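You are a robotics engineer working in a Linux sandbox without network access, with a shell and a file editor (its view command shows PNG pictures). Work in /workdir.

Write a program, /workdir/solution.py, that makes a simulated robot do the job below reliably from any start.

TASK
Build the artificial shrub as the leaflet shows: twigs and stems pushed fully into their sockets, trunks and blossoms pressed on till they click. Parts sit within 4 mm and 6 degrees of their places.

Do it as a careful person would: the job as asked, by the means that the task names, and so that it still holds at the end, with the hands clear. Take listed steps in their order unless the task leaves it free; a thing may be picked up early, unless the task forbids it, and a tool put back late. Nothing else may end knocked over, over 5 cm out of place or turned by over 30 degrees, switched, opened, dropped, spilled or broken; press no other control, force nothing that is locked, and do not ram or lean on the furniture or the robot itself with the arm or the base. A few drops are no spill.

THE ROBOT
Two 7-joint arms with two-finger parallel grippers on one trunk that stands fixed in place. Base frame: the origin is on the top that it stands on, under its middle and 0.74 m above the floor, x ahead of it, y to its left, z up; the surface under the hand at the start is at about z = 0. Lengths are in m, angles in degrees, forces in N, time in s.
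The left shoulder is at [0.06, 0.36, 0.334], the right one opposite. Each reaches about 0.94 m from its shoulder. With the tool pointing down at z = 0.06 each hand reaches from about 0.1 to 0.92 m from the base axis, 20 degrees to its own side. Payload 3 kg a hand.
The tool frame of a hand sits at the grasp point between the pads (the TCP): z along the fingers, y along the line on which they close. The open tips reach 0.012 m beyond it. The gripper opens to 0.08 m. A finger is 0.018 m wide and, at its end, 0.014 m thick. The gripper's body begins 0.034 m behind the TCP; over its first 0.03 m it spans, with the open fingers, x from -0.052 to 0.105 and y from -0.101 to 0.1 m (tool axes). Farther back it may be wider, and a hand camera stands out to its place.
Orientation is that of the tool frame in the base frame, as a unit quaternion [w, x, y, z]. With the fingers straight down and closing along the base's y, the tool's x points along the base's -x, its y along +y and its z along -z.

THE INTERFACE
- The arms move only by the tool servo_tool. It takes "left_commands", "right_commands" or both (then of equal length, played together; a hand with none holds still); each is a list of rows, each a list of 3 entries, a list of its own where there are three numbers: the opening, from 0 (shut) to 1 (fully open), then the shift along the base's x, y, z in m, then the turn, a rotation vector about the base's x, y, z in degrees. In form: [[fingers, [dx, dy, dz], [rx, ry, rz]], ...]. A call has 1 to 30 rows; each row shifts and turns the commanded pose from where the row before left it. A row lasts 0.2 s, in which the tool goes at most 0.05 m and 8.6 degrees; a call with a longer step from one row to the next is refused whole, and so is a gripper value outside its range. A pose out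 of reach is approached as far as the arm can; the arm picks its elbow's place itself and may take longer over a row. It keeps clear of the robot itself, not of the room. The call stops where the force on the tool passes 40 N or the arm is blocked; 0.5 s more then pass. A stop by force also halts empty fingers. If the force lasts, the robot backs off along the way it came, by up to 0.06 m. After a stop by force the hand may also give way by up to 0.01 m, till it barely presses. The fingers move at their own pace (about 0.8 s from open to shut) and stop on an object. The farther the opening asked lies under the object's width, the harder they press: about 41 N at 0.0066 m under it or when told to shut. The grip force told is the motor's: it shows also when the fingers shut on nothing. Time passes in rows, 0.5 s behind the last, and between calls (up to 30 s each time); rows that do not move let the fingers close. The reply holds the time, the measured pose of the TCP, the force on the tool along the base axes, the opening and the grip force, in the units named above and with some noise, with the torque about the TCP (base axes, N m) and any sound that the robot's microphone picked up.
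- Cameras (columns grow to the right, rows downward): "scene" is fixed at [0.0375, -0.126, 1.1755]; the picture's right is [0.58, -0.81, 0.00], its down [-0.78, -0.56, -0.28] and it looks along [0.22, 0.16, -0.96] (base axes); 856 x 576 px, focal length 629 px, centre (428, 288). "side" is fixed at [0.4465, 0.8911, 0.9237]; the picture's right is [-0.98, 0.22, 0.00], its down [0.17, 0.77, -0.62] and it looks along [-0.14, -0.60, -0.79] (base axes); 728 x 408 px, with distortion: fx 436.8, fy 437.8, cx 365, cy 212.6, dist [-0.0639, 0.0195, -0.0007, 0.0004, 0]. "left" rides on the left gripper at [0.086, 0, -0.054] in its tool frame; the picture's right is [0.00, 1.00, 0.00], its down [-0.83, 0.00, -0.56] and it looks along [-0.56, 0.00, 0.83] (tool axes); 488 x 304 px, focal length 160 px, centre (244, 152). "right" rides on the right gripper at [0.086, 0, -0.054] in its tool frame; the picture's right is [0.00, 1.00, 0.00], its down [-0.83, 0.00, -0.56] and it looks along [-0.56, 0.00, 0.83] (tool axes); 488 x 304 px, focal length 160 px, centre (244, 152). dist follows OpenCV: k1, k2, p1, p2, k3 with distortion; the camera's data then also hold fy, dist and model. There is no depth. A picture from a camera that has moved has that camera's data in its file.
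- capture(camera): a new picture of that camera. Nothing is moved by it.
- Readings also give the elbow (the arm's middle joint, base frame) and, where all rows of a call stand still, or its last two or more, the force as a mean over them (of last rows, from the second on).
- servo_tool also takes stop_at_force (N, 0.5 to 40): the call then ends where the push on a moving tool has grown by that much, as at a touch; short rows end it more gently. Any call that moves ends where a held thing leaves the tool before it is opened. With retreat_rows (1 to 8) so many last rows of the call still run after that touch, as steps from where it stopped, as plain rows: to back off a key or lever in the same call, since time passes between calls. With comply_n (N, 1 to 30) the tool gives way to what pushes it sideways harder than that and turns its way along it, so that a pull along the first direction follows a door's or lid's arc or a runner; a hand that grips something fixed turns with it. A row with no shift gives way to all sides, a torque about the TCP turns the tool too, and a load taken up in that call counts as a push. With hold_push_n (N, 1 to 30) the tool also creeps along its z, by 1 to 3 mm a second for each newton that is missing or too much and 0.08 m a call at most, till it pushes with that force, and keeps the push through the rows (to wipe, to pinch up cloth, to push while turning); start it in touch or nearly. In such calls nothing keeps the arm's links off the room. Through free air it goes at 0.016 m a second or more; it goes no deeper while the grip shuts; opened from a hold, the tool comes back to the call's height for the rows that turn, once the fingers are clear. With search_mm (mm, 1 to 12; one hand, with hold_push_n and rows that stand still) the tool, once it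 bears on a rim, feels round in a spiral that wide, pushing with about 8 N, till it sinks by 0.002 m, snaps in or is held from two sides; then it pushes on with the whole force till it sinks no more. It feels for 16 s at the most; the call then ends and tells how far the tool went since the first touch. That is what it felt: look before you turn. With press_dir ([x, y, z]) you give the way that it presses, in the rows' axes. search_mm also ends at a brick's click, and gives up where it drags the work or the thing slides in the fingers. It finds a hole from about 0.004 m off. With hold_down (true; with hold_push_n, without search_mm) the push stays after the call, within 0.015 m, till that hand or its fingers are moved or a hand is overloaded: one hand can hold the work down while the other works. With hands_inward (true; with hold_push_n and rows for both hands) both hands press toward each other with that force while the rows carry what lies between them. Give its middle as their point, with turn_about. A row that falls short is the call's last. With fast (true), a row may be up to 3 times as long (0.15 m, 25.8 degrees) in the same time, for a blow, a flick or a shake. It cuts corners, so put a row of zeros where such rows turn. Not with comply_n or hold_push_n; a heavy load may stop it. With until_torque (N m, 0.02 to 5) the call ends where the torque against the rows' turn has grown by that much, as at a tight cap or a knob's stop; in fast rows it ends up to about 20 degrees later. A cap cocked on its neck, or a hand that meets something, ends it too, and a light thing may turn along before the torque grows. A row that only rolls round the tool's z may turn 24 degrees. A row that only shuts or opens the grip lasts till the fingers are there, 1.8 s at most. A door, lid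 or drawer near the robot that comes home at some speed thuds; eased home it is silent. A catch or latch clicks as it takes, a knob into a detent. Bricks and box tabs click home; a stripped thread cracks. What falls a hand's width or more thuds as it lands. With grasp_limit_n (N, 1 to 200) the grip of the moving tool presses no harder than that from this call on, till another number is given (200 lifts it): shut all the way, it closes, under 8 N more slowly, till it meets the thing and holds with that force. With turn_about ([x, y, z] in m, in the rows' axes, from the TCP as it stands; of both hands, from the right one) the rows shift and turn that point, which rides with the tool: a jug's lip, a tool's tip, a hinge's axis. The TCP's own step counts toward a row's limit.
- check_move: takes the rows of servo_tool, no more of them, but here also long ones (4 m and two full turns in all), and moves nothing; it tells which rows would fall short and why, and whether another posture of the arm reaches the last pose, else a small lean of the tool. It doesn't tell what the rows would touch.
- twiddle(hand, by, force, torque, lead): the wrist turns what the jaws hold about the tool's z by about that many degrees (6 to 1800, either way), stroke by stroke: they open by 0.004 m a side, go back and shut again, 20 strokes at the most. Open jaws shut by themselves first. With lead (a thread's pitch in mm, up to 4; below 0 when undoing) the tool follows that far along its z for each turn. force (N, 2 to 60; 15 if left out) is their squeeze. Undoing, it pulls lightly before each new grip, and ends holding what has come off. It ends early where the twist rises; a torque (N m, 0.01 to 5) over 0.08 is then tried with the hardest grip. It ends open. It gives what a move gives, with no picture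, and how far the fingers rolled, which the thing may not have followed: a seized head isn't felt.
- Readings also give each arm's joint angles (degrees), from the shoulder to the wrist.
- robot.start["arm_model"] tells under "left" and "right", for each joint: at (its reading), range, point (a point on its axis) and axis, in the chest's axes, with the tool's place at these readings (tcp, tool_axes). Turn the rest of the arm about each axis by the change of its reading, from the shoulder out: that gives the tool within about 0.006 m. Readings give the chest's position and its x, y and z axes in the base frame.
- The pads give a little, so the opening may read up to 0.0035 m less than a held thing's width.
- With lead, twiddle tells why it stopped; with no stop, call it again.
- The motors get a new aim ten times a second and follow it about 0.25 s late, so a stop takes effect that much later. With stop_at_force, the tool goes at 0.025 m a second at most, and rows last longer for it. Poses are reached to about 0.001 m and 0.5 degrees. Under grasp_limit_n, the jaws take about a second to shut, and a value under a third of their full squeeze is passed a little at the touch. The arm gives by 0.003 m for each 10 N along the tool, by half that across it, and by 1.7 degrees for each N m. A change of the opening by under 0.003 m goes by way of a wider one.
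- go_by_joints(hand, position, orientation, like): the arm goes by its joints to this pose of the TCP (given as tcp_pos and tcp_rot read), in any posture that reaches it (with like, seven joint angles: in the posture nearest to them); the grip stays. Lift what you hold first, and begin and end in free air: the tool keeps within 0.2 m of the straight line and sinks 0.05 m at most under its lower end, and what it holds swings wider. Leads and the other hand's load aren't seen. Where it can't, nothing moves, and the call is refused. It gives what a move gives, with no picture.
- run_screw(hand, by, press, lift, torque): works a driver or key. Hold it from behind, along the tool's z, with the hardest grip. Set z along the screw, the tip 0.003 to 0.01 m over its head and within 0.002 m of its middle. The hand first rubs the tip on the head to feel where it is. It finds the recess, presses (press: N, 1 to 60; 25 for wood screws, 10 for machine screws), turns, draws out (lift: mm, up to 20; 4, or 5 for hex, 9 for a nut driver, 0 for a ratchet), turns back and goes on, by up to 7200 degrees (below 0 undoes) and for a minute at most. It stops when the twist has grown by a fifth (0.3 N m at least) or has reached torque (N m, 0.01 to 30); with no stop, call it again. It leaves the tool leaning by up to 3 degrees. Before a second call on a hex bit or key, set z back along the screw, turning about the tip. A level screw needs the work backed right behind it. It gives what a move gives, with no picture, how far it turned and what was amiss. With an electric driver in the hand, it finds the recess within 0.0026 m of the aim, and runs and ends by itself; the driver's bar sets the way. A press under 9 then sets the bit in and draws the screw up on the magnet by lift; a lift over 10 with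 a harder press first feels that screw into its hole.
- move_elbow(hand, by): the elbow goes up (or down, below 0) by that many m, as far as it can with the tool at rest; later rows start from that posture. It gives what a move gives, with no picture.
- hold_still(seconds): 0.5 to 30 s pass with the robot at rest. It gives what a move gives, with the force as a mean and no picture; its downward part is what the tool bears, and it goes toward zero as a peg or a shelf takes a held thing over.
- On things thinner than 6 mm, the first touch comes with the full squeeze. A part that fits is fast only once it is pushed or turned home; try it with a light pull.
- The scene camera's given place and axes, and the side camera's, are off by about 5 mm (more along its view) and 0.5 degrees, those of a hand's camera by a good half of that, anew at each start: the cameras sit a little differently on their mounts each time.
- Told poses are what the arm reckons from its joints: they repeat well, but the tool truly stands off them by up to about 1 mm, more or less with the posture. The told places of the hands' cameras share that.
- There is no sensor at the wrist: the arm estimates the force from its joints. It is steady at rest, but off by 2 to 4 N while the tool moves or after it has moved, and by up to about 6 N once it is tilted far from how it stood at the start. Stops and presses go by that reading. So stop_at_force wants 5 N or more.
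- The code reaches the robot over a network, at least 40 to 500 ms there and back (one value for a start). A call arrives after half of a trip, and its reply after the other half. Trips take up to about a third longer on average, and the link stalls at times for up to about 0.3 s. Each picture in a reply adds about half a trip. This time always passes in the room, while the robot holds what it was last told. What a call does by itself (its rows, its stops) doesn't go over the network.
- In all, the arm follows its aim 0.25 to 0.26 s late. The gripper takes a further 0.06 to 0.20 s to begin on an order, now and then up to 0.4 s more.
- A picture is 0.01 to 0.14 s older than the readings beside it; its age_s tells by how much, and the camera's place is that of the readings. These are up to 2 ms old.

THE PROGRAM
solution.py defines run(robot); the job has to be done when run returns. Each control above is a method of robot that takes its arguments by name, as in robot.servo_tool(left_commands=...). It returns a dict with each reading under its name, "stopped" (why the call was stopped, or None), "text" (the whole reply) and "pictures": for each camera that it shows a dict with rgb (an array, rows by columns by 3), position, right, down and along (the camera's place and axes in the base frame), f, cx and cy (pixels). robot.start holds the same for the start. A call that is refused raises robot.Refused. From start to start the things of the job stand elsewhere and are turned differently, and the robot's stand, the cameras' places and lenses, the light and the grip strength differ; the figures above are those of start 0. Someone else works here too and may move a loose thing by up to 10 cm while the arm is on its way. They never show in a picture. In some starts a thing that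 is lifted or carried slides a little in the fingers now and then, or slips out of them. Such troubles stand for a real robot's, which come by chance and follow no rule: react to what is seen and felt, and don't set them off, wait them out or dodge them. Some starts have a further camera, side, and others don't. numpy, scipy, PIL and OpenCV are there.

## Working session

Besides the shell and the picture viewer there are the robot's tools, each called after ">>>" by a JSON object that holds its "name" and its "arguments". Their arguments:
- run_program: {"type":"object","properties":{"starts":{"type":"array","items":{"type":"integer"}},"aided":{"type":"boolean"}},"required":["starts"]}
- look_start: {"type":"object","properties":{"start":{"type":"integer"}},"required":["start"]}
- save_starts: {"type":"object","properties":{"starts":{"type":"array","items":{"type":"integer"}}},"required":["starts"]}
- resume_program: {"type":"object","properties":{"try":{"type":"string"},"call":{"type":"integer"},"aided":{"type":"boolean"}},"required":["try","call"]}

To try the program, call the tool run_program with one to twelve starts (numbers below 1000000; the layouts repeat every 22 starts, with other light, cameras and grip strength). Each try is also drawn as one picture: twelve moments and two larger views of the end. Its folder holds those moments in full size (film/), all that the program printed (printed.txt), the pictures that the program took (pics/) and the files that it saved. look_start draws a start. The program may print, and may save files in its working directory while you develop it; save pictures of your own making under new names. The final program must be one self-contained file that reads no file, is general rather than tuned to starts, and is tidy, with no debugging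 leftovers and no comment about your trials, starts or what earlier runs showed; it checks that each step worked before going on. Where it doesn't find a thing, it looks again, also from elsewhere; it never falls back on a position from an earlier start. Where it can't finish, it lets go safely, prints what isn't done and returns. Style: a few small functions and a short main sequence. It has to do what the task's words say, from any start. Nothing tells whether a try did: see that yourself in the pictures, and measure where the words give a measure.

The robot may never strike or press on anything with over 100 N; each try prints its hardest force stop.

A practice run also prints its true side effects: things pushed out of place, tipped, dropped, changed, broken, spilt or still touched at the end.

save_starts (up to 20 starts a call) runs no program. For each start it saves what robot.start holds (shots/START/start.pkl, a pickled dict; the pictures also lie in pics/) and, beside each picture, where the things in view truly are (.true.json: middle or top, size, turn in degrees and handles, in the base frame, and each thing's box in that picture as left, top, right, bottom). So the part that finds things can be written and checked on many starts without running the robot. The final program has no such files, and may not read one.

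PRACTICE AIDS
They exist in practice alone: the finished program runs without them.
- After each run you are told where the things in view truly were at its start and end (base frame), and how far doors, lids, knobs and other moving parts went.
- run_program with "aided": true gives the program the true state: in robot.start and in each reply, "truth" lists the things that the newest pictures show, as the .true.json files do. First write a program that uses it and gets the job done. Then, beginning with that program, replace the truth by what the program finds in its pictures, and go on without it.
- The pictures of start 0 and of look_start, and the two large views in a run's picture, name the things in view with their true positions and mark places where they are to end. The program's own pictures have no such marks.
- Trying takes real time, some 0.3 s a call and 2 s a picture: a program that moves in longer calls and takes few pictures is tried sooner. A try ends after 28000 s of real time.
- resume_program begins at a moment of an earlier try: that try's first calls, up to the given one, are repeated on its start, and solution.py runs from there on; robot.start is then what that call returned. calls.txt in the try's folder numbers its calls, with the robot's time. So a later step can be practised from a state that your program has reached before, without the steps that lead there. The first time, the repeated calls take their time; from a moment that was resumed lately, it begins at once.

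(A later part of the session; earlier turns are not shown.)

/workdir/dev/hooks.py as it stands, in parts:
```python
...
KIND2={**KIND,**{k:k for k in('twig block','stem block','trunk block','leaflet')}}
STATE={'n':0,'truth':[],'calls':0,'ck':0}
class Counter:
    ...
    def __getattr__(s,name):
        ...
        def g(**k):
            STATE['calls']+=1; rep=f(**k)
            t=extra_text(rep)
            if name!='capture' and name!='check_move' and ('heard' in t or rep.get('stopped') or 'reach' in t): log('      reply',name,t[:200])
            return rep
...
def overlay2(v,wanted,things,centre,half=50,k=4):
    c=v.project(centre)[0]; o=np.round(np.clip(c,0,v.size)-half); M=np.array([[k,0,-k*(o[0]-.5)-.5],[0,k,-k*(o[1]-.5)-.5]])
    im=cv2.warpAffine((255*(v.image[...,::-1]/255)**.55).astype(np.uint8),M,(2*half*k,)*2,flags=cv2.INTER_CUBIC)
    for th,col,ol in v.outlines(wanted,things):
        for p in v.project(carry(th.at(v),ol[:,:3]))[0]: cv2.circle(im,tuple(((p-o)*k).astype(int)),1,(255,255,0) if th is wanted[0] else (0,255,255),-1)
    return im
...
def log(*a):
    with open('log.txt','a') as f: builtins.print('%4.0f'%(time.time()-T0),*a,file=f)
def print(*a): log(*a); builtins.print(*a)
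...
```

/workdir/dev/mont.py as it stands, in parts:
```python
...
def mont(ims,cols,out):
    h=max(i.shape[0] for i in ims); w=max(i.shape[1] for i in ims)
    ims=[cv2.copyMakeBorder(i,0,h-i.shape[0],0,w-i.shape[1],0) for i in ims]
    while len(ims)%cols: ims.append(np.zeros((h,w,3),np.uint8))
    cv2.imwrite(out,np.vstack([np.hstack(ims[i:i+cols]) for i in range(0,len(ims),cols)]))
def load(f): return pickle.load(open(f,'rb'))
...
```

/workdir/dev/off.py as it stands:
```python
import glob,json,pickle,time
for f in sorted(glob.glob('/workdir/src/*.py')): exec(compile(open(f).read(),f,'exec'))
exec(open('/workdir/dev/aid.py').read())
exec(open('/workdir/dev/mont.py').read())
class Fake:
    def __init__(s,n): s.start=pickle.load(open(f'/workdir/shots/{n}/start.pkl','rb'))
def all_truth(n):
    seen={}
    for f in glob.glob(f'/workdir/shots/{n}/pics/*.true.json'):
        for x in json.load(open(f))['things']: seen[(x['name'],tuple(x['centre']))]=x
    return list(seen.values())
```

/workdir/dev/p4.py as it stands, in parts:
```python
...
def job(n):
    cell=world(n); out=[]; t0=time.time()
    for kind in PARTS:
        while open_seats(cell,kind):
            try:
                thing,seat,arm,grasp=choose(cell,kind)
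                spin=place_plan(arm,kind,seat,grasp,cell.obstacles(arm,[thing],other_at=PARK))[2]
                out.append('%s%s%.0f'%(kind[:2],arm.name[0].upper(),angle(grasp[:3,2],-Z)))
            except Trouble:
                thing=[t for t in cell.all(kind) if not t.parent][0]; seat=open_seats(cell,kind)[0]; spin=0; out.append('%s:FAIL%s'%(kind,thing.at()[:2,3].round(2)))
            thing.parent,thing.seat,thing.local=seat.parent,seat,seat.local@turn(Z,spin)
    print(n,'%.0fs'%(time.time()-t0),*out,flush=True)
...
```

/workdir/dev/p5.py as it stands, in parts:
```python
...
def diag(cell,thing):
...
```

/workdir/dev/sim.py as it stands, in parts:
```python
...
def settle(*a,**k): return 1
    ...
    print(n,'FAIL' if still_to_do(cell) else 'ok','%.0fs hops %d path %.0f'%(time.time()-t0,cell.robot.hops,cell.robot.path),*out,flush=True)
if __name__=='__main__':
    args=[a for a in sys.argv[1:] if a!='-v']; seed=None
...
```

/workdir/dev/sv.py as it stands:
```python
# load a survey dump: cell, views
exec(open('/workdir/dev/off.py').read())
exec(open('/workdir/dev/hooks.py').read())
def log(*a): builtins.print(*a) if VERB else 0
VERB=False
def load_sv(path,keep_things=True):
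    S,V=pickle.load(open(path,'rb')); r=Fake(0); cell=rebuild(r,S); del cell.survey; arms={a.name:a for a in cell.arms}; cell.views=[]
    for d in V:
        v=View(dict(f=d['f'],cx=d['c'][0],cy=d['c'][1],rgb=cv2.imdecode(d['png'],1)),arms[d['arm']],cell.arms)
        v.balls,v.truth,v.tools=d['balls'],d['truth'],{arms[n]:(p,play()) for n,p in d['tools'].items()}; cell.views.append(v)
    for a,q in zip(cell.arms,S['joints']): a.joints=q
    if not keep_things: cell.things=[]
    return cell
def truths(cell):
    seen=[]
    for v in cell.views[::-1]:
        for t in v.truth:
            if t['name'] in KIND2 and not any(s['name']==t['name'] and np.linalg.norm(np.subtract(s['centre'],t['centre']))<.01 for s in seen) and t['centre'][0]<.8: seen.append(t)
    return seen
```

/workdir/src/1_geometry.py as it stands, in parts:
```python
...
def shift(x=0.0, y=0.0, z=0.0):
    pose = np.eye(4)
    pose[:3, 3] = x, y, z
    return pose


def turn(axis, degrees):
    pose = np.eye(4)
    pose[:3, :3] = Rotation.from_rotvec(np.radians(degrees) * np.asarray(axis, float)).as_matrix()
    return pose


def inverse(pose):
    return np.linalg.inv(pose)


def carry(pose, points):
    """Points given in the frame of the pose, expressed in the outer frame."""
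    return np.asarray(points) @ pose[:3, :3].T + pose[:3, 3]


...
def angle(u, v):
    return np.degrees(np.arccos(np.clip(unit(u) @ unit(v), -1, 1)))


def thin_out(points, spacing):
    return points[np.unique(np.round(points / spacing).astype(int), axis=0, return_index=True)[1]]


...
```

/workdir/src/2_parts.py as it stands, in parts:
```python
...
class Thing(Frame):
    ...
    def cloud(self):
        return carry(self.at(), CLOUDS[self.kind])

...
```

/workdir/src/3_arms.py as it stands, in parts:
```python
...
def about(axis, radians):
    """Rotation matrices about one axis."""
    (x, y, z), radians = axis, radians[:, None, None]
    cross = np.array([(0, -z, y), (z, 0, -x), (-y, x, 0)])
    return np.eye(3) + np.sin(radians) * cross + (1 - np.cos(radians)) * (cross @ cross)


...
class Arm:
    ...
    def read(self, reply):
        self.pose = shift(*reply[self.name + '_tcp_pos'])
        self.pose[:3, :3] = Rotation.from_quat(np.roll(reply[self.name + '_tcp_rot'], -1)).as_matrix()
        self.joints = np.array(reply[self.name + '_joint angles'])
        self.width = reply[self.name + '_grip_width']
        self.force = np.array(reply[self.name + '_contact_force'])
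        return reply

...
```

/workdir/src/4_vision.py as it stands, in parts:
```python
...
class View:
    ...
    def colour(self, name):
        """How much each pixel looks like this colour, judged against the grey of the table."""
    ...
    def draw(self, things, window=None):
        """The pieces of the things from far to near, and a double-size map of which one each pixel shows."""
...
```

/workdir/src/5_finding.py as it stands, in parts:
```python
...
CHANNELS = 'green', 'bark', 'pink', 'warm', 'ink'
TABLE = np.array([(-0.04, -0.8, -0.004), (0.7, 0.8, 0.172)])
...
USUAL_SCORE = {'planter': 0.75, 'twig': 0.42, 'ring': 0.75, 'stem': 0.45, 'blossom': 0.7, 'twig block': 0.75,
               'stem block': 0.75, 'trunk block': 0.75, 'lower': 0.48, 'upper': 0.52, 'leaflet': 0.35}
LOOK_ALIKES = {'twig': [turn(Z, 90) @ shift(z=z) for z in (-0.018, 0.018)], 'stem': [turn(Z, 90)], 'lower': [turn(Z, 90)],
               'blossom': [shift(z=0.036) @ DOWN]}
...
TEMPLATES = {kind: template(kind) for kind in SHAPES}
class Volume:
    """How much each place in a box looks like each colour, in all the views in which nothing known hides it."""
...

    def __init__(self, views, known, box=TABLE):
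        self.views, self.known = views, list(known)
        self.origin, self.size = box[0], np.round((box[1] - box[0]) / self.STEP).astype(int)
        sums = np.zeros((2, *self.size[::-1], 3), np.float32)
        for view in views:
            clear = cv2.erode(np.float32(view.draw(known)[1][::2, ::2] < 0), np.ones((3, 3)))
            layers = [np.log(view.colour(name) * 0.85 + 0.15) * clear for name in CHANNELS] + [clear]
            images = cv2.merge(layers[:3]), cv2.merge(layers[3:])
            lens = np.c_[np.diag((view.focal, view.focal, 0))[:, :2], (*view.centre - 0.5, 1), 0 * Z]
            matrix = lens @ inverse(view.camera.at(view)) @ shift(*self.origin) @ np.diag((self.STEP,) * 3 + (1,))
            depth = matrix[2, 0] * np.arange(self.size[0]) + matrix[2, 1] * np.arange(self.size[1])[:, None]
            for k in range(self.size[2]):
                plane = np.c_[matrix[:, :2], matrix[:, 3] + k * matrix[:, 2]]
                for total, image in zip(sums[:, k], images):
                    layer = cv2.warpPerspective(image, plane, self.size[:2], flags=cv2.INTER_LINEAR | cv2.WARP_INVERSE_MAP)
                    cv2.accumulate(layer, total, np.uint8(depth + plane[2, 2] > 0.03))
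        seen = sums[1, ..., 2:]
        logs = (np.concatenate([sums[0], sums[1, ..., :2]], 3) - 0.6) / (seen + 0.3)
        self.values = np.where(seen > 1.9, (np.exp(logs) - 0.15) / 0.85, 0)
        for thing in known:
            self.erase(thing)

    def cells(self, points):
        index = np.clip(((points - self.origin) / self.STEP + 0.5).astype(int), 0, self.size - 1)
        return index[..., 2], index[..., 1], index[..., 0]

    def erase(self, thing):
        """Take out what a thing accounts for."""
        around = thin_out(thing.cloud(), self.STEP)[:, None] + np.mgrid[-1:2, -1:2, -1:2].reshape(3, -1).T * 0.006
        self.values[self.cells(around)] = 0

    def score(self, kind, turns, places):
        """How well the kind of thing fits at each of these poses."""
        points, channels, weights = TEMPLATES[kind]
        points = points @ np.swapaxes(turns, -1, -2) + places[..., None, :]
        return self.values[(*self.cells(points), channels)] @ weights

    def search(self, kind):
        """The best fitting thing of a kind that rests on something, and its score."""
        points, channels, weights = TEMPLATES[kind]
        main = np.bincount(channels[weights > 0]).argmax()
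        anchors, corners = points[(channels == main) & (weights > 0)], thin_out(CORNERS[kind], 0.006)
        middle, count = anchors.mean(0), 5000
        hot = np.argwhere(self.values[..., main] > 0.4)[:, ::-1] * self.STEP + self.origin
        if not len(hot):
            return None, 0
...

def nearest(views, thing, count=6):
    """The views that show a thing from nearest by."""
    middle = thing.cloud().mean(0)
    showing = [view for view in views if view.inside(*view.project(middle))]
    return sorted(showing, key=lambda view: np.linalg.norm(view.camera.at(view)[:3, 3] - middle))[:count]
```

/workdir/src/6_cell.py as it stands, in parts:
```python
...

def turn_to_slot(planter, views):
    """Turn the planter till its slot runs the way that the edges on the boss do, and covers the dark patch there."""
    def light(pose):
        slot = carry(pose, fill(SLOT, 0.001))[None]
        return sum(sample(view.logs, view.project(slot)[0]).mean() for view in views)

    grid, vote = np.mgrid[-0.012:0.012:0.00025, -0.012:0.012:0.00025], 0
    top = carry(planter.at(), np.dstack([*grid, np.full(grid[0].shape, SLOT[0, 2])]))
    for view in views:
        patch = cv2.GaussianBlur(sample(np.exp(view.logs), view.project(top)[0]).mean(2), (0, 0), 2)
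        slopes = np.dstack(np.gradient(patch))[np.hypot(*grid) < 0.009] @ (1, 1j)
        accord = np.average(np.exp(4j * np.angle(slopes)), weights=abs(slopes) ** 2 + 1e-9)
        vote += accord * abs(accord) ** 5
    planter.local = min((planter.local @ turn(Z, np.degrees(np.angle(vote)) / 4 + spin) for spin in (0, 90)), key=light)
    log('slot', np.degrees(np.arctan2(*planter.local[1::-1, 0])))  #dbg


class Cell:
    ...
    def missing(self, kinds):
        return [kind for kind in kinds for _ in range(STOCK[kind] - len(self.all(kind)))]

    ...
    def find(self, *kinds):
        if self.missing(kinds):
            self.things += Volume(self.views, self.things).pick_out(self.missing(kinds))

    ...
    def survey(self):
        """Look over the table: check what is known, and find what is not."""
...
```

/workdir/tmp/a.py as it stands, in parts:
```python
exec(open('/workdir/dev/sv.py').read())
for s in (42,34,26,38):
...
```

View /workdir/runs/035_start34/film.png

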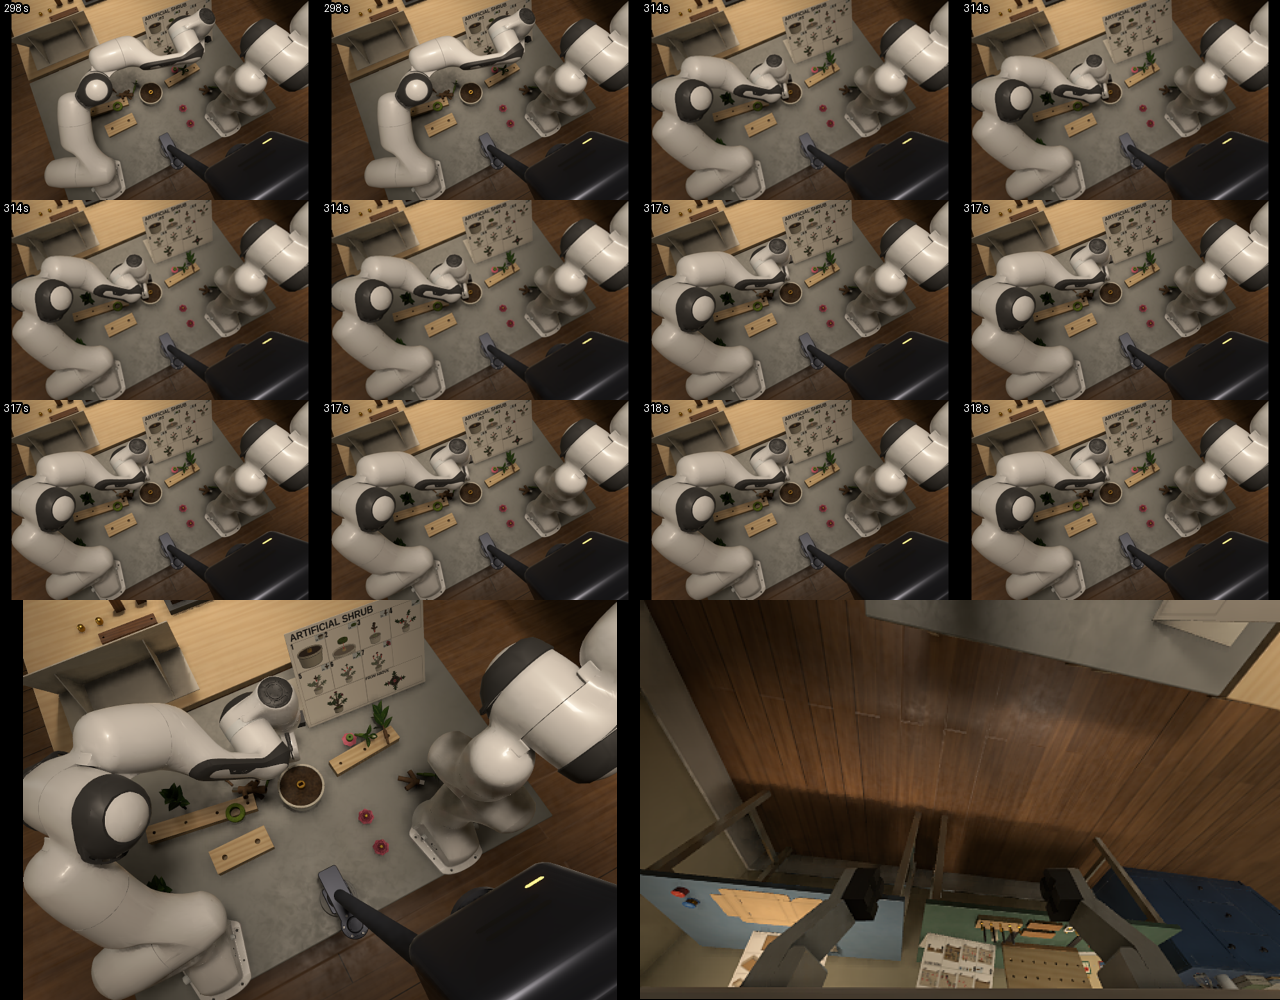

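```bash
cd /workdir && export OMP_NUM_THREADS=1 OPENBLAS_NUM_THREADS=1
python3 - <<'E'
p='dev/hooks.py'; s=open(p).read()
s=s.replace("builtins.print('%4.0f'%(time.time()-T0),*a,file=f)","builtins.print('%4.0f #%d'%(STATE.get('clock',0),STATE['calls']),*a,file=f)")
s=s.replace("rep=f(**k)\n","rep=f(**k); STATE['clock']=rep.get('clock',0)\n")
open(p,'w').write(s)
E
cat > dev/f2.py <<'E'
# finding test on survey dumps: python3 dev/f2.py [-v] run/sv ...
exec(open('/workdir/dev/sv.py').read())
import sys
VERB='-v' in sys.argv
def report(c):
    T=[t for t in truths(c) if KIND2[t['name']] in PARTS and t['centre'][2]>-.01]; out=[]; used=set()
    for t in T:
        k=KIND2[t['name']]; mid=lambda th:th.at()[:3,3]+th.at()[:3,2]*HEIGHT[k]/2
        th=min(c.all(k),key=lambda th:np.linalg.norm(mid(th)-t['centre']),default=None); e=th and np.linalg.norm(mid(th)-t['centre'])
        tilt=th and angle(th.at()[:3,2],Z)
        if not th or e>.02: out.append('MISS %s %s tilt %d'%(k,t['centre'],t['tilt'])); continue
        used.add(th)
        if e>.004 or abs(tilt-t['tilt'])>6 and not(k=='ring' and abs(180-tilt-t['tilt'])<6): out.append('OFF %s %.0fmm tilt %.0f/%d'%(k,e*1000,tilt,t['tilt']))
    out+=['FALSE %s %s'%(th.kind,th.at()[:3,3].round(3)) for th in c.things if th.kind in PARTS and th not in used]
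    return '%d true, %d lying; missing %s;'%(len(T),sum(t['tilt']>10 for t in T),c.missing(STOCK))+' | '.join(out)
def run_one(name):
    c=load_sv('/workdir/runs/%s.pkl'%name); c.things=[t for t in c.things if t.kind not in PARTS or t.parent]
    c.fly_over=lambda:None; c.look_round=lambda *a:[]; globals()['turn_to_slot']=lambda *a:None; t0=time.time(); c.survey()
    builtins.print(name,'%.0fs'%(time.time()-t0),report(c),flush=True); return c
if __name__=='__main__':
    for name in sys.argv[1:]:
        if name!='-v': run_one(name)
E
(python3 dev/f2.py 033_start{42,26}/sv0{2,3} > tmp/fa.txt 2>&1 &  python3 dev/f2.py 033_start{38,34}/sv0{2,3} > tmp/fb.txt 2>&1; wait); cat tmp/fa.txt tmp/fb.txt | cut -c1-600
```

```text
033_start42/sv02 28s 13 true, 7 lying; missing ['twig', 'twig', 'ring', 'lower', 'upper'];MISS ring [0.365, 0.255, 0.034] tilt 0 | MISS twig [0.255, -0.043, 0.023] tilt 75 | MISS twig [0.406, -0.066, 0.028] tilt 71 | MISS lower [0.111, 0.187, 0.022] tilt 72 | MISS upper [0.437, 0.036, 0.009] tilt 93
033_start42/sv03 30s 13 true, 7 lying; missing ['twig', 'ring', 'stem', 'lower'];MISS ring [0.365, 0.255, 0.034] tilt 0 | MISS twig [0.406, -0.066, 0.028] tilt 71 | MISS stem [0.388, -0.47, 0.031] tilt 50 | MISS lower [0.111, 0.187, 0.022] tilt 72
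033_start26/sv02 27s 12 true, 8 lying; missing ['twig', 'twig', 'twig', 'blossom', 'lower'];MISS twig [0.366, 0.098, 0.044] tilt 57 | MISS twig [0.178, 0.025, 0.023] tilt 75 | MISS twig [0.415, -0.367, 0.029] tilt 71 | MISS lower [0.249, -0.012, 0.033] tilt 116 | MISS upper [0.288, 0.309, 0.02] tilt 66 | FALSE upper [ 0.411 -0.36   0.002]
033_start26/sv03 28s 12 true, 8 lying; missing ['twig', 'blossom', 'lower', 'upper'];MISS twig [0.366, 0.098, 0.044] tilt 57 | MISS lower [0.249, -0.012, 0.033] tilt 116 | MISS upper [0.288, 0.309, 0.02] tilt 66
033_start38/sv02 25s 13 true, 4 lying; missing ['twig'];MISS twig [0.313, -0.205, 0.036] tilt 86
033_start38/sv03 25s 13 true, 4 lying; missing ['twig', 'stem', 'lower'];MISS twig [0.313, -0.205, 0.036] tilt 86 | MISS stem [0.259, -0.314, 0.017] tilt 72 | MISS lower [0.265, -0.218, 0.022] tilt 72
033_start34/sv02 29s 0 true, 0 lying; missing ['twig', 'twig', 'ring', 'lower'];FALSE twig [0.436 0.281 0.   ] | FALSE twig [0.221 0.409 0.   ] | FALSE blossom [ 0.166 -0.181  0.   ] | FALSE blossom [ 0.068 -0.175  0.   ] | FALSE stem [ 0.217 -0.389  0.003] | FALSE stem [ 0.42  -0.284  0.002] | FALSE blossom [ 0.41  -0.258  0.028] | FALSE stem [0.388 0.039 0.003] | FALSE upper [0.399 0.104 0.023]
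033_start34/sv03 32s 0 true, 0 lying; missing ['twig', 'twig', 'ring', 'lower'];FALSE twig [0.436 0.281 0.   ] | FALSE twig [0.222 0.409 0.   ] | FALSE blossom [ 0.166 -0.18   0.   ] | FALSE blossom [ 0.068 -0.174  0.   ] | FALSE stem [ 0.216 -0.389  0.003] | FALSE blossom [ 0.41  -0.258  0.028] | FALSE stem [0.388 0.039 0.003] | FALSE stem [ 0.421 -0.284 -0.   ] | FALSE upper [ 0.178 -0.389  0.012]
```

```bash
cd /workdir && export OMP_NUM_THREADS=1 OPENBLAS_NUM_THREADS=1; cat > dev/gt.py <<'E'
# true full poses for survey dumps, from the true centre and tilt plus an edge fit -> runs/X/gt.pkl
exec(open('/workdir/dev/sv.py').read())
import sys
for run in sys.argv[1:]:
    c=load_sv('/workdir/runs/%s/sv02.pkl'%run); c3=load_sv('/workdir/runs/%s/sv03.pkl'%run)
    for v in c3.views: v.arm=c.arms[v.arm.name=='right']; v.camera=v.arm.camera; v.tools={c.arms[a.name=='right']:p for a,p in v.tools.items()}
    c.views+=c3.views; c.things=[t for t in c.things if t.kind not in PARTS]; c.find('leaflet'); V=Volume(c.views,c.things); V1=Volume(c.views[:16],c.things); new=[]
    for t in truths(c):
        k=KIND2[t['name']]
        if k not in PARTS or t['centre'][2]<0: continue
        P=np.array([shift(*t['centre'])@turn(Z,h)@turn(Y,t['tilt'])@turn(Z,s)@shift(z=-HEIGHT[k]/2) for h in range(0,360,5) for s in range(0,180,10)])
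        sc=V.score(k,P[:,:3,:3],P[:,:3,3]); th=Thing(k,P[sc.argmax()]); th.c=P[np.argsort(-sc)[:40:5]]; th.t=t; new.append(th)
    c.things+=new
    for th in new:
        sh=settle(nearest(c.views,th,8),th,c.things,th.c if th.t['tilt']>10 else (),enough=1); e=th.at()[:3,3]+th.at()[:3,2]*HEIGHT[th.kind]/2-th.t['centre']
        builtins.print(run,th.kind,th.t['centre'],'tilt %d/%.0f'%(th.t['tilt'],angle(th.at()[:3,2],Z)),'err %.1f'%(1000*np.linalg.norm(e)),'share %.2f'%sh,'vol %.2f'%V1.score(th.kind,th.local[:3,:3],th.local[:3,3]))
    pickle.dump([(t.kind,t.local) for t in c.things],open('/workdir/runs/%s/gt.pkl'%run,'wb'))
    ims=[]
    for th in new:
        if th.t['tilt']>10 or th.t['centre'][2]>.02 and th.kind=='ring':
            ims+=[overlay2(v,[th],c.things,th.cloud().mean(0),40,3) for v in nearest(c.views,th,1)]
    mont(ims,8,'/workdir/tmp/gt_%s.jpg'%run)
E
(python3 dev/gt.py 033_start42 033_start38 > tmp/fa.txt 2>&1 &  python3 dev/gt.py 033_start26 > tmp/fb.txt 2>&1; wait); cat tmp/fa.txt tmp/fb.txt | cut -c1-200; python3 -c "
import cv2,numpy as np
exec(open('dev/mont.py').read())
mont([cv2.imread('tmp/gt_033_start%d.jpg'%s) for s in (42,26,38)],1,'tmp/m.jpg')"
```

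```text
033_start42 ring [0.365, 0.255, 0.034] tilt 0/1 err 1.3 share 0.68 vol 0.09
033_start42 twig [0.255, -0.043, 0.023] tilt 75/74 err 1.5 share 0.51 vol 0.35
033_start42 twig [0.406, -0.066, 0.028] tilt 71/71 err 1.2 share 0.47 vol 0.37
033_start42 twig [0.407, 0.034, 0.076] tilt 0/0 err 1.1 share 0.71 vol 0.36
033_start42 twig [0.14, -0.094, 0.076] tilt 0/0 err 1.1 share 0.78 vol 0.41
033_start42 stem [0.353, -0.415, 0.017] tilt 72/72 err 0.9 share 0.69 vol 0.37
033_start42 stem [0.108, -0.215, 0.045] tilt 0/0 err 0.9 share 0.71 vol 0.48
033_start42 stem [0.388, -0.47, 0.031] tilt 50/50 err 1.1 share 0.72 vol 0.29
033_start42 lower [0.111, 0.187, 0.022] tilt 72/72 err 0.8 share 0.61 vol 0.49
033_start42 upper [0.437, 0.036, 0.009] tilt 93/95 err 1.3 share 0.63 vol 0.32
033_start42 blossom [0.206, -0.253, 0.015] tilt 0/2 err 1.2 share 0.74 vol 0.66
033_start42 blossom [0.279, -0.455, 0.015] tilt 0/2 err 0.9 share 0.73 vol 0.69
033_start42 blossom [0.314, -0.422, 0.018] tilt 53/54 err 1.4 share 0.70 vol 0.47
033_start38 ring [0.151, -0.184, 0.008] tilt 0/0 err 0.7 share 0.86 vol 0.65
033_start38 twig [0.313, -0.205, 0.036] tilt 86/86 err 1.4 share 0.49 vol 0.30
033_start38 twig [0.202, 0.002, 0.023] tilt 75/75 err 0.4 share 0.72 vol 0.37
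033_start38 twig [0.363, 0.202, 0.086] tilt 0/0 err 1.4 share 0.84 vol 0.41
033_start38 twig [0.36, 0.11, 0.086] tilt 0/0 err 1.2 share 0.82 vol 0.40
033_start38 stem [0.197, -0.505, 0.045] tilt 0/0 err 1.5 share 0.80 vol 0.41
033_start38 stem [0.365, -0.269, 0.055] tilt 8/8 err 0.3 share 0.74 vol 0.20
033_start38 stem [0.259, -0.314, 0.017] tilt 72/72 err 0.8 share 0.67 vol 0.30
033_start38 lower [0.265, -0.218, 0.022] tilt 72/72 err 0.9 share 0.70 vol 0.27
033_start38 upper [0.532, -0.06, 0.04] tilt 0/0 err 0.4 share 0.83 vol 0.57
033_start38 blossom [0.271, -0.156, 0.015] tilt 0/2 err 1.5 share 0.83 vol 0.33
033_start38 blossom [0.177, -0.42, 0.015] tilt 0/3 err 1.1 share 0.77 vol 0.67
033_start38 blossom [0.076, -0.214, 0.015] tilt 0/1 err 2.4 share 0.79 vol 0.63
033_start26 ring [0.286, -0.555, 0.008] tilt 0/1 err 0.8 share 0.78 vol 0.71
033_start26 twig [0.366, 0.098, 0.044] tilt 57/57 err 0.6 share 0.62 vol 0.22
033_start26 twig [0.178, 0.025, 0.023] tilt 75/75 err 1.5 share 0.60 vol 0.40
033_start26 twig [0.487, 0.265, 0.023] tilt 75/75 err 1.6 share 0.61 vol 0.38
033_start26 twig [0.415, -0.367, 0.029] tilt 71/70 err 1.1 share 0.56 vol 0.39
033_start26 stem [0.242, -0.298, 0.045] tilt 0/1 err 0.8 share 0.76 vol 0.44
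033_start26 stem [0.451, -0.206, 0.045] tilt 0/0 err 0.7 share 0.80 vol 0.44
033_start26 stem [0.433, 0.006, 0.017] tilt 72/73 err 0.4 share 0.65 vol 0.33
033_start26 lower [0.249, -0.012, 0.033] tilt 116/116 err 0.8 share 0.61 vol 0.40
033_start26 upper [0.288, 0.309, 0.02] tilt 66/65 err 1.1 share 0.64 vol 0.43
033_start26 blossom [0.434, 0.228, 0.018] tilt 53/56 err 2.0 share 0.74 vol 0.60
033_start26 blossom [0.454, -0.38, 0.015] tilt 0/5 err 0.6 share 0.79 vol 0.43
```

View /workdir/tmp/m.jpg

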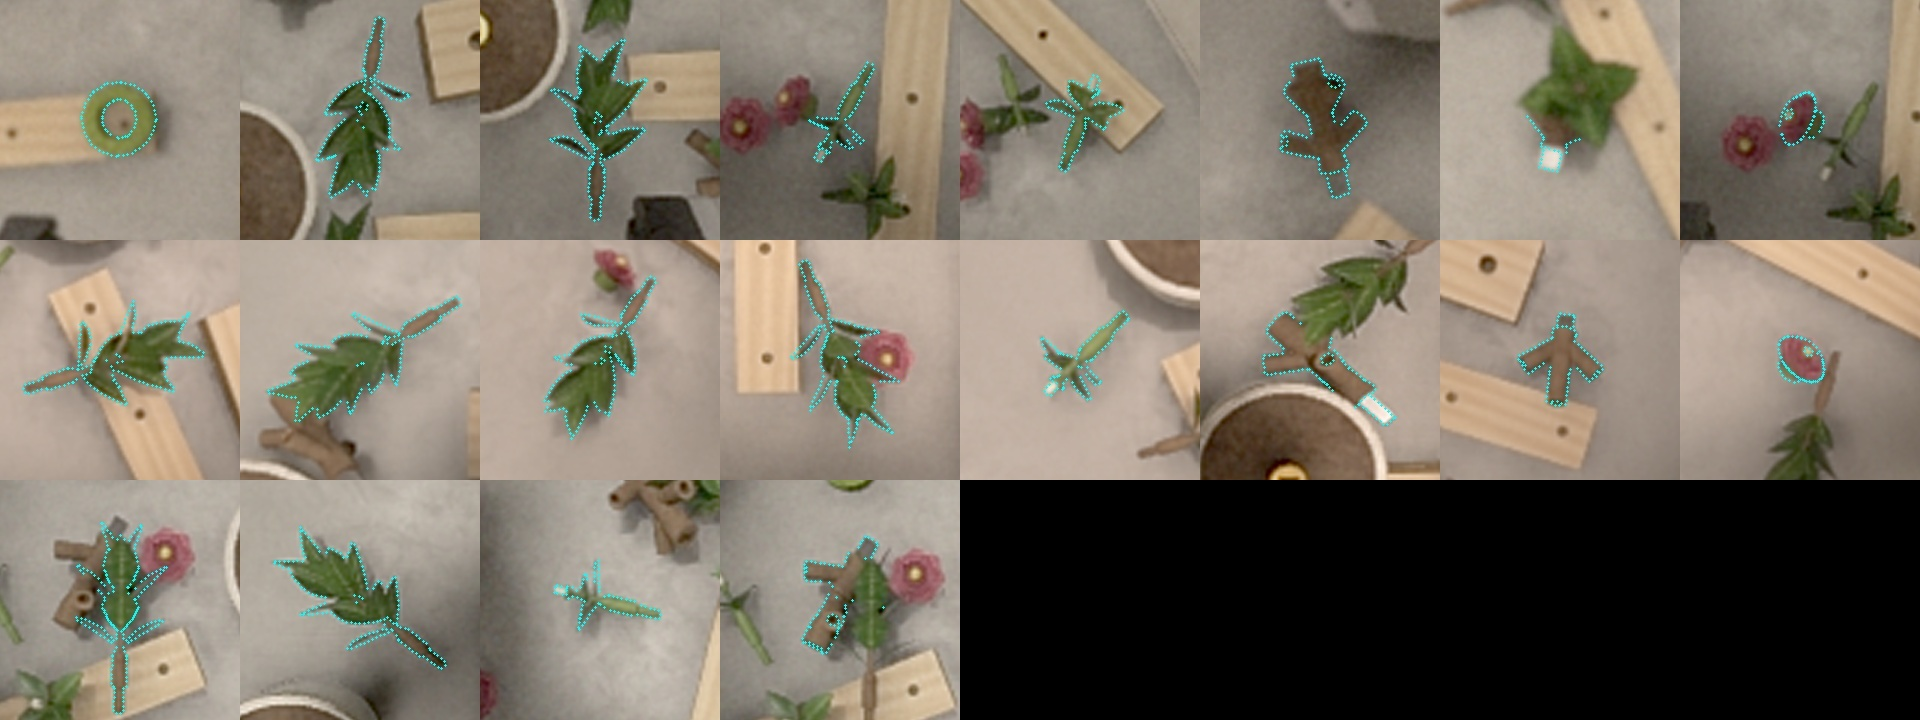

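```bash
cd /workdir && export OMP_NUM_THREADS=1 OPENBLAS_NUM_THREADS=1; cp -r src old/src_c; python3 - <<'E'
p='src/5_finding.py'; s=open(p).read()
a=s.index("    def __init__(self, views, known, box=TABLE):"); b=s.index("    def cells(self, points):")
s=s[:a]+'''    def __init__(self, views, known):
        self.views, self.known = views, list(known)
        self.origin, self.size = TABLE[0], np.round((TABLE[1] - TABLE[0]) / self.STEP).astype(int)
        sums, seen = np.zeros((2, *self.size[::-1], 3), np.float32), np.zeros((*self.size[::-1], 1), np.float32)
        for view in views:
            pieces, labels = view.draw(known)
            tops = [carry(thing.at(view), corners)[:, 2].max() if thing else 1 for _, thing, _, corners, _ in pieces]
            cover = cv2.dilate(np.float32(tops + [-1])[labels[::2, ::2]], np.ones((3, 3)))
            layers = [np.log(view.colour(name) * 0.85 + 0.15) for name in CHANNELS] + [cover]
            images = cv2.merge(layers[:3]), cv2.merge(layers[3:])
            lens = np.c_[np.diag((view.focal, view.focal, 0))[:, :2], (*view.centre - 0.5, 1), 0 * Z]
            matrix = lens @ inverse(view.camera.at(view)) @ shift(*self.origin) @ np.diag((self.STEP,) * 3 + (1,))
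            depth = matrix[2, 0] * np.arange(self.size[0]) + matrix[2, 1] * np.arange(self.size[1])[:, None]
            for k in range(self.size[2]):
                plane = np.c_[matrix[:, :2], matrix[:, 3] + k * matrix[:, 2]]
                cuts = [cv2.warpPerspective(image, plane, self.size[:2], flags=cv2.INTER_LINEAR | cv2.WARP_INVERSE_MAP,
                                            borderValue=(0, 0, 1)) for image in images]
                shown = np.uint8((depth + plane[2, 2] > 0.03) & (cuts[1][..., 2] < self.origin[2] + k * self.STEP))
                for total, cut in zip(sums[:, k], cuts):
                    cv2.accumulate(cut, total, shown)
                seen[k, ..., 0] += shown
        logs = (np.concatenate([sums[0], sums[1, ..., :2]], 3) - 0.6) / (seen + 0.3)
        self.values = np.where(seen > 1, (np.exp(logs) - 0.15) / 0.85, 0)
        for thing in known:
            self.erase(thing)

'''+s[b:]
open(p,'w').write(s)
E
cat > dev/f3.py <<'E'
# one part missing at a time
exec(open('/workdir/dev/sv.py').read())
import sys
def cases(run,sv):
    c=load_sv('/workdir/runs/%s/%s.pkl'%(run,sv)); G=[Thing(k,p) for k,p in pickle.load(open('/workdir/runs/%s/gt.pkl'%run,'rb'))]
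    for g in G:
        if g.kind in PARTS and (angle(g.local[:3,2],Z)>10 or g.local[2,3]>.02): c.things=[t for t in G if t is not g]; yield c,g
def diff(t,g):
    m=CLOUDS[g.kind].mean(0); d=inverse(g.local)@t.local
    return np.linalg.norm(carry(t.local,m)-carry(g.local,m))*1000,angle(d[:3,2],Z),abs((np.degrees(np.arctan2(d[1,0]-d[0,1],d[0,0]+d[1,1]))+90)%180-90)*(g.kind not in SQUAT)
if __name__=='__main__':
  for run in sys.argv[1:]:
    for c,g in cases(run,'sv02'):
        V=Volume(c.views,c.things); out=[]
        for _ in range(4):
            t,s=V.search(g.kind); out.append('%.2f(%.0fmm %.0f %.0f)'%(s,*diff(t,g)))
        builtins.print(run[-2:],g.kind,'true %.2f'%V.score(g.kind,g.local[:3,:3],g.local[:3,3]),*out,flush=True)
E
(python3 dev/f3.py 033_start42 033_start38 > tmp/fa.txt 2>&1 &  python3 dev/f3.py 033_start26 > tmp/fb.txt 2>&1; wait); cat tmp/fa.txt tmp/fb.txt | cut -c1-200
```

```text
42 ring true 0.35 0.61(8mm 2 0) 0.62(8mm 1 0) 0.62(9mm 1 0) 0.62(8mm 2 0)
42 twig true 0.35 0.36(15mm 2 86) 0.36(15mm 1 86) 0.35(17mm 1 77) 0.35(15mm 2 80)
42 twig true 0.39 0.38(2mm 1 7) 0.38(2mm 1 6) 0.38(3mm 1 7) 0.37(2mm 2 6)
42 stem true 0.37 0.36(3mm 2 4) 0.35(1mm 3 1) 0.33(3mm 4 13) 0.36(3mm 3 5)
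42 stem true 0.40 0.41(4mm 6 8) 0.41(3mm 5 9) 0.41(3mm 5 17) 0.41(3mm 5 16)
42 lower true 0.49 0.32(25mm 95 12) 0.46(1mm 2 0) 0.43(9mm 174 47) 0.43(7mm 173 70)
42 upper true 0.38 0.35(633mm 95 51) 0.36(651mm 95 39) 0.35(641mm 95 45) 0.36(640mm 95 48)
42 blossom true 0.52 0.56(2mm 6 0) 0.58(3mm 5 0) 0.57(2mm 5 0) 0.57(2mm 4 0)
38 twig true 0.30 0.35(5mm 2 23) 0.35(5mm 2 25) 0.35(6mm 1 7) 0.35(5mm 2 45)
38 twig true 0.37 0.36(4mm 4 5) 0.35(6mm 3 8) 0.36(1mm 2 1) 0.36(6mm 3 8)
38 stem true 0.34 0.30(4mm 3 86) 0.29(4mm 3 75) 0.31(3mm 3 4) 0.32(3mm 1 7)
38 lower true 0.37 0.33(13mm 175 67) 0.34(10mm 174 53) 0.33(11mm 172 39) 0.38(8mm 12 2)
26 twig true 0.34 0.33(11mm 3 57) 0.34(4mm 3 9) 0.33(4mm 1 31) 0.34(3mm 2 10)
26 twig true 0.35 0.34(29mm 174 50) 0.34(8mm 5 8) 0.34(31mm 165 86) 0.35(29mm 177 52)
26 twig true 0.38 0.37(3mm 2 5) 0.36(3mm 2 4) 0.36(3mm 3 2) 0.37(4mm 2 7)
26 twig true 0.38 0.36(4mm 1 9) 0.35(5mm 3 3) 0.36(1mm 1 1) 0.35(3mm 3 8)
26 stem true 0.33 0.26(573mm 28 79) 0.30(4mm 4 9) 0.26(573mm 30 75) 0.26(577mm 42 89)
26 lower true 0.38 0.36(6mm 179 34) 0.38(5mm 5 0) 0.38(3mm 6 3) 0.33(7mm 152 61)
26 upper true 0.44 0.48(10mm 159 8) 0.48(11mm 158 29) 0.48(10mm 158 40) 0.48(10mm 159 15)
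26 blossom true 0.57 0.61(0mm 10 0) 0.61(1mm 8 0) 0.60(1mm 8 0) 0.61(1mm 10 0)
```

```bash
cd /workdir && export OMP_NUM_THREADS=1 OPENBLAS_NUM_THREADS=1; python3 - <<'E'
p='src/5_finding.py'; s=open(p).read()
a=s.index("    def search(self, kind):"); b=s.index("def nearest(views")
s=s[:a]+'''    def search(self, kind, count=16000):
        """Different poses in which a kind of thing fits well and could rest on something, the best first, and its score."""
        points, channels, weights = TEMPLATES[kind]
        main = np.bincount(channels[weights > 0]).argmax()
        anchors, corners = points[(channels == main) & (weights > 0)], thin_out(CORNERS[kind], 0.006)
        middle, highest = anchors.mean(0), 0.07 * (kind in PARTS)
        hot = np.argwhere(self.values[..., main] > 0.4)[:, ::-1] * self.STEP + self.origin
        if not len(hot):
            return [], 0
        tumbles = (np.arange(count) % 4 > 0) & (kind in PARTS)
        turns = np.where(tumbles[:, None, None], Rotation.random(count, RANDOM).as_matrix(), about(Z, RANDOM.uniform(0, 7, count)))
        places = RANDOM.choice(hot, count) - np.einsum('nij,nj->ni', turns, RANDOM.choice(anchors, count))
        lowest = (turns[:, 2] @ corners.T).min(1) + places[:, 2]
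        places[:, 2] += np.clip(lowest, 0, highest * (np.arange(count) % 3 == 0)) - lowest
        scores = self.score(kind, turns, places) - 0.03 * tumbles
        for step, scale in enumerate(np.geomspace(1, 0.08, 22)):
            keep = best_unlike(kind, turns, places + turns @ middle, scores, max(int(200 * 0.87 ** step), 24))
            turns, places, scores, tumbles = turns[keep], places[keep], scores[keep], tumbles[keep]
            noise = RANDOM.normal(0, scale, (2, 12, len(keep), 3))
            spins = noise[0] * np.where(tumbles[:, None], 0.3, Z * (0.4 if kind in PARTS else 0.12))
            new_turns = Rotation.from_rotvec(spins.reshape(-1, 3)).as_matrix().reshape(12, -1, 3, 3) @ turns
            new_places = places + (turns - new_turns) @ middle + noise[1] * 0.008
            lowest = (new_turns[..., 2, :] @ corners.T).min(2) + new_places[..., 2]
            new_places[..., 2] += np.clip(lowest, 0, highest) - lowest
            new_scores = self.score(kind, new_turns, new_places) - 0.03 * tumbles
            best = new_scores.argmax(0), np.arange(len(keep))
            better = new_scores[best] > scores
            for old, new in ((turns, new_turns), (places, new_places), (scores, new_scores)):
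                old[better] = new[best][better]
            if step < 8:
                turns, places, scores, tumbles = (np.concatenate([old, new[RANDOM.integers(12)]]) for old, new in (
                    (turns, new_turns), (places, new_places), (scores, new_scores), (tumbles, np.tile(tumbles, (12, 1)))))
        poses = np.tile(np.eye(4), (len(scores), 1, 1))
        poses[:, :3, :3], poses[:, :3, 3] = turns, places
        return [poses[i] for i in np.argsort(-scores) if scores[i] > 0.35 * USUAL_SCORE[kind]], scores.max()

    def confirm(self, kind, poses):
        """The thing at that one of the poses that the edges in the views bear out best, and its share."""
        tried = []
        for thing in (Thing(kind, pose) for pose in poses):
            views, things = nearest(self.views, thing), self.known + [thing]
            tried.append((fit(views, [thing], things, {thing: (4, 6)}, (4, 3, 2), with_slack=False), thing, views, things))
            if tried[-1][0] > CLEAR:
                break
        log('   confirm', kind, np.round([t[0] for t in tried], 2))  #dbg
        _, thing, views, things = max(tried, key=lambda result: result[0])
        if kind == 'ring' and thing.local[2, 2] < 0:
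            thing.local = thing.local @ shift(z=0.0136) @ DOWN
        return thing, settle(views, thing, things, [thing.local @ change for change in LOOK_ALIKES.get(kind, ())], enough=1)

    def pick_out(self, kinds, least_share):
        """Things of these kinds, the best fitting first."""
        found, best, kinds = [], {}, list(kinds)
        while kinds:
            best.update({kind: self.search(kind) for kind in dict.fromkeys(kinds) if kind not in best})
            kind = max(best, key=lambda k: best[k][1] / USUAL_SCORE[k])
            poses, score = best.pop(kind)
            if poses and kind in PARTS:
                thing, share = self.confirm(kind, poses)
            elif poses:
                thing, share = Thing(kind, poses[0]), score > 0.6 * USUAL_SCORE[kind]
            if not poses or share < least_share:
                kinds = [k for k in kinds if k != kind]
                continue
            kinds.remove(kind)
            found.append(thing)
            self.known.append(thing)
            self.erase(thing)
            best = {k: (p, s) for k, (p, s) in best.items() if not p or self.score(k, p[0][:3, :3], p[0][:3, 3]) > s - 0.02}
        return found


def best_unlike(kind, turns, middles, scores, count):
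    """Indices of the best scoring poses, leaving out those that are much like a better one."""
    marks = [middles / 0.015, turns[..., 2] / 0.4]
    if kind not in SQUAT:
        marks.append((turns[..., :, None, 0] * turns[..., None, :, 0]).reshape(-1, 9) / 0.5)
    marks, order, kept = np.hstack(marks), np.argsort(-scores)[:3000], []
    while len(order) and len(kept) < count:
        kept.append(order[0])
        order = order[np.linalg.norm(marks[order] - marks[order[0]], axis=1) > 1]
    return kept


'''+s[b:]
open(p,'w').write(s)
p='dev/f3.py'; s=open(p).read()
a=s.index("        V=Volume(c.views,c.things); out=[]")
s=s[:a]+'''        out=[]; t0=time.time()
        for _ in range(3):
            V=Volume(c.views,c.things) if not _ else V; P,s=V.search(g.kind)
            if not P: out.append('none'); continue
            t,sh=V.confirm(g.kind,P); d=diff(t,g); out.append('%s%.2f(%.0fmm %.0f %.0f)'%('' if d[0]<3 and d[1]<8 and d[2]<10 else 'XX',sh,*d))
        builtins.print(run[-2:],g.kind,'%.0fs'%(time.time()-t0),*out,flush=True)
'''
open(p,'w').write(s)
E
(python3 dev/f3.py 033_start42 033_start38 > tmp/fa.txt 2>&1 &  python3 dev/f3.py 033_start26 > tmp/fb.txt 2>&1; wait); cat tmp/fa.txt tmp/fb.txt | cut -c1-200
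```

```text
42 ring 6s 0.72(1mm 1 0) 0.71(0mm 0 0) 0.70(0mm 0 0)
42 twig 7s 0.56(1mm 0 1) 0.56(1mm 0 1) 0.56(1mm 0 1)
42 twig 19s 0.48(1mm 0 0) 0.47(1mm 0 0) 0.48(1mm 0 0)
42 stem 7s 0.68(1mm 0 0) 0.68(1mm 0 0) 0.68(1mm 0 0)
42 stem 8s 0.72(0mm 1 0) 0.72(0mm 1 0) 0.72(1mm 1 0)
42 lower 8s 0.58(0mm 0 0) 0.59(0mm 0 0) 0.58(0mm 0 0)
42 upper 10s XX0.27(200mm 27 6) 0.62(1mm 1 0) 0.62(1mm 2 1)
42 blossom 6s 0.71(1mm 1 0) 0.72(1mm 1 0) 0.71(0mm 0 0)
38 twig 20s 0.48(2mm 0 0) 0.49(2mm 0 0) 0.48(2mm 0 0)
38 twig 7s 0.68(0mm 0 1) 0.68(0mm 0 1) 0.68(0mm 0 1)
38 stem 7s 0.62(1mm 0 0) 0.61(1mm 0 0) 0.61(1mm 0 0)
38 lower 12s XX0.27(187mm 101 44) 0.67(1mm 0 0) 0.67(1mm 0 0)
26 twig 7s 0.63(0mm 0 1) 0.63(0mm 0 1) 0.63(0mm 0 1)
26 twig 7s 0.60(0mm 0 0) 0.59(0mm 0 1) 0.60(0mm 0 1)
26 twig 7s 0.60(1mm 0 1) 0.61(1mm 0 1) 0.61(1mm 0 1)
26 twig 19s 0.49(1mm 0 1) 0.49(1mm 0 1) 0.48(1mm 0 1)
26 stem 9s 0.61(1mm 0 3) 0.62(1mm 0 0) 0.62(1mm 0 0)
26 lower 8s 0.59(1mm 0 1) 0.59(0mm 0 1) 0.59(1mm 0 1)
26 upper 8s 0.63(0mm 0 1) 0.63(0mm 1 1) 0.64(0mm 1 1)
26 blossom 7s 0.75(1mm 1 0) 0.75(1mm 1 0) 0.74(1mm 1 0)
```

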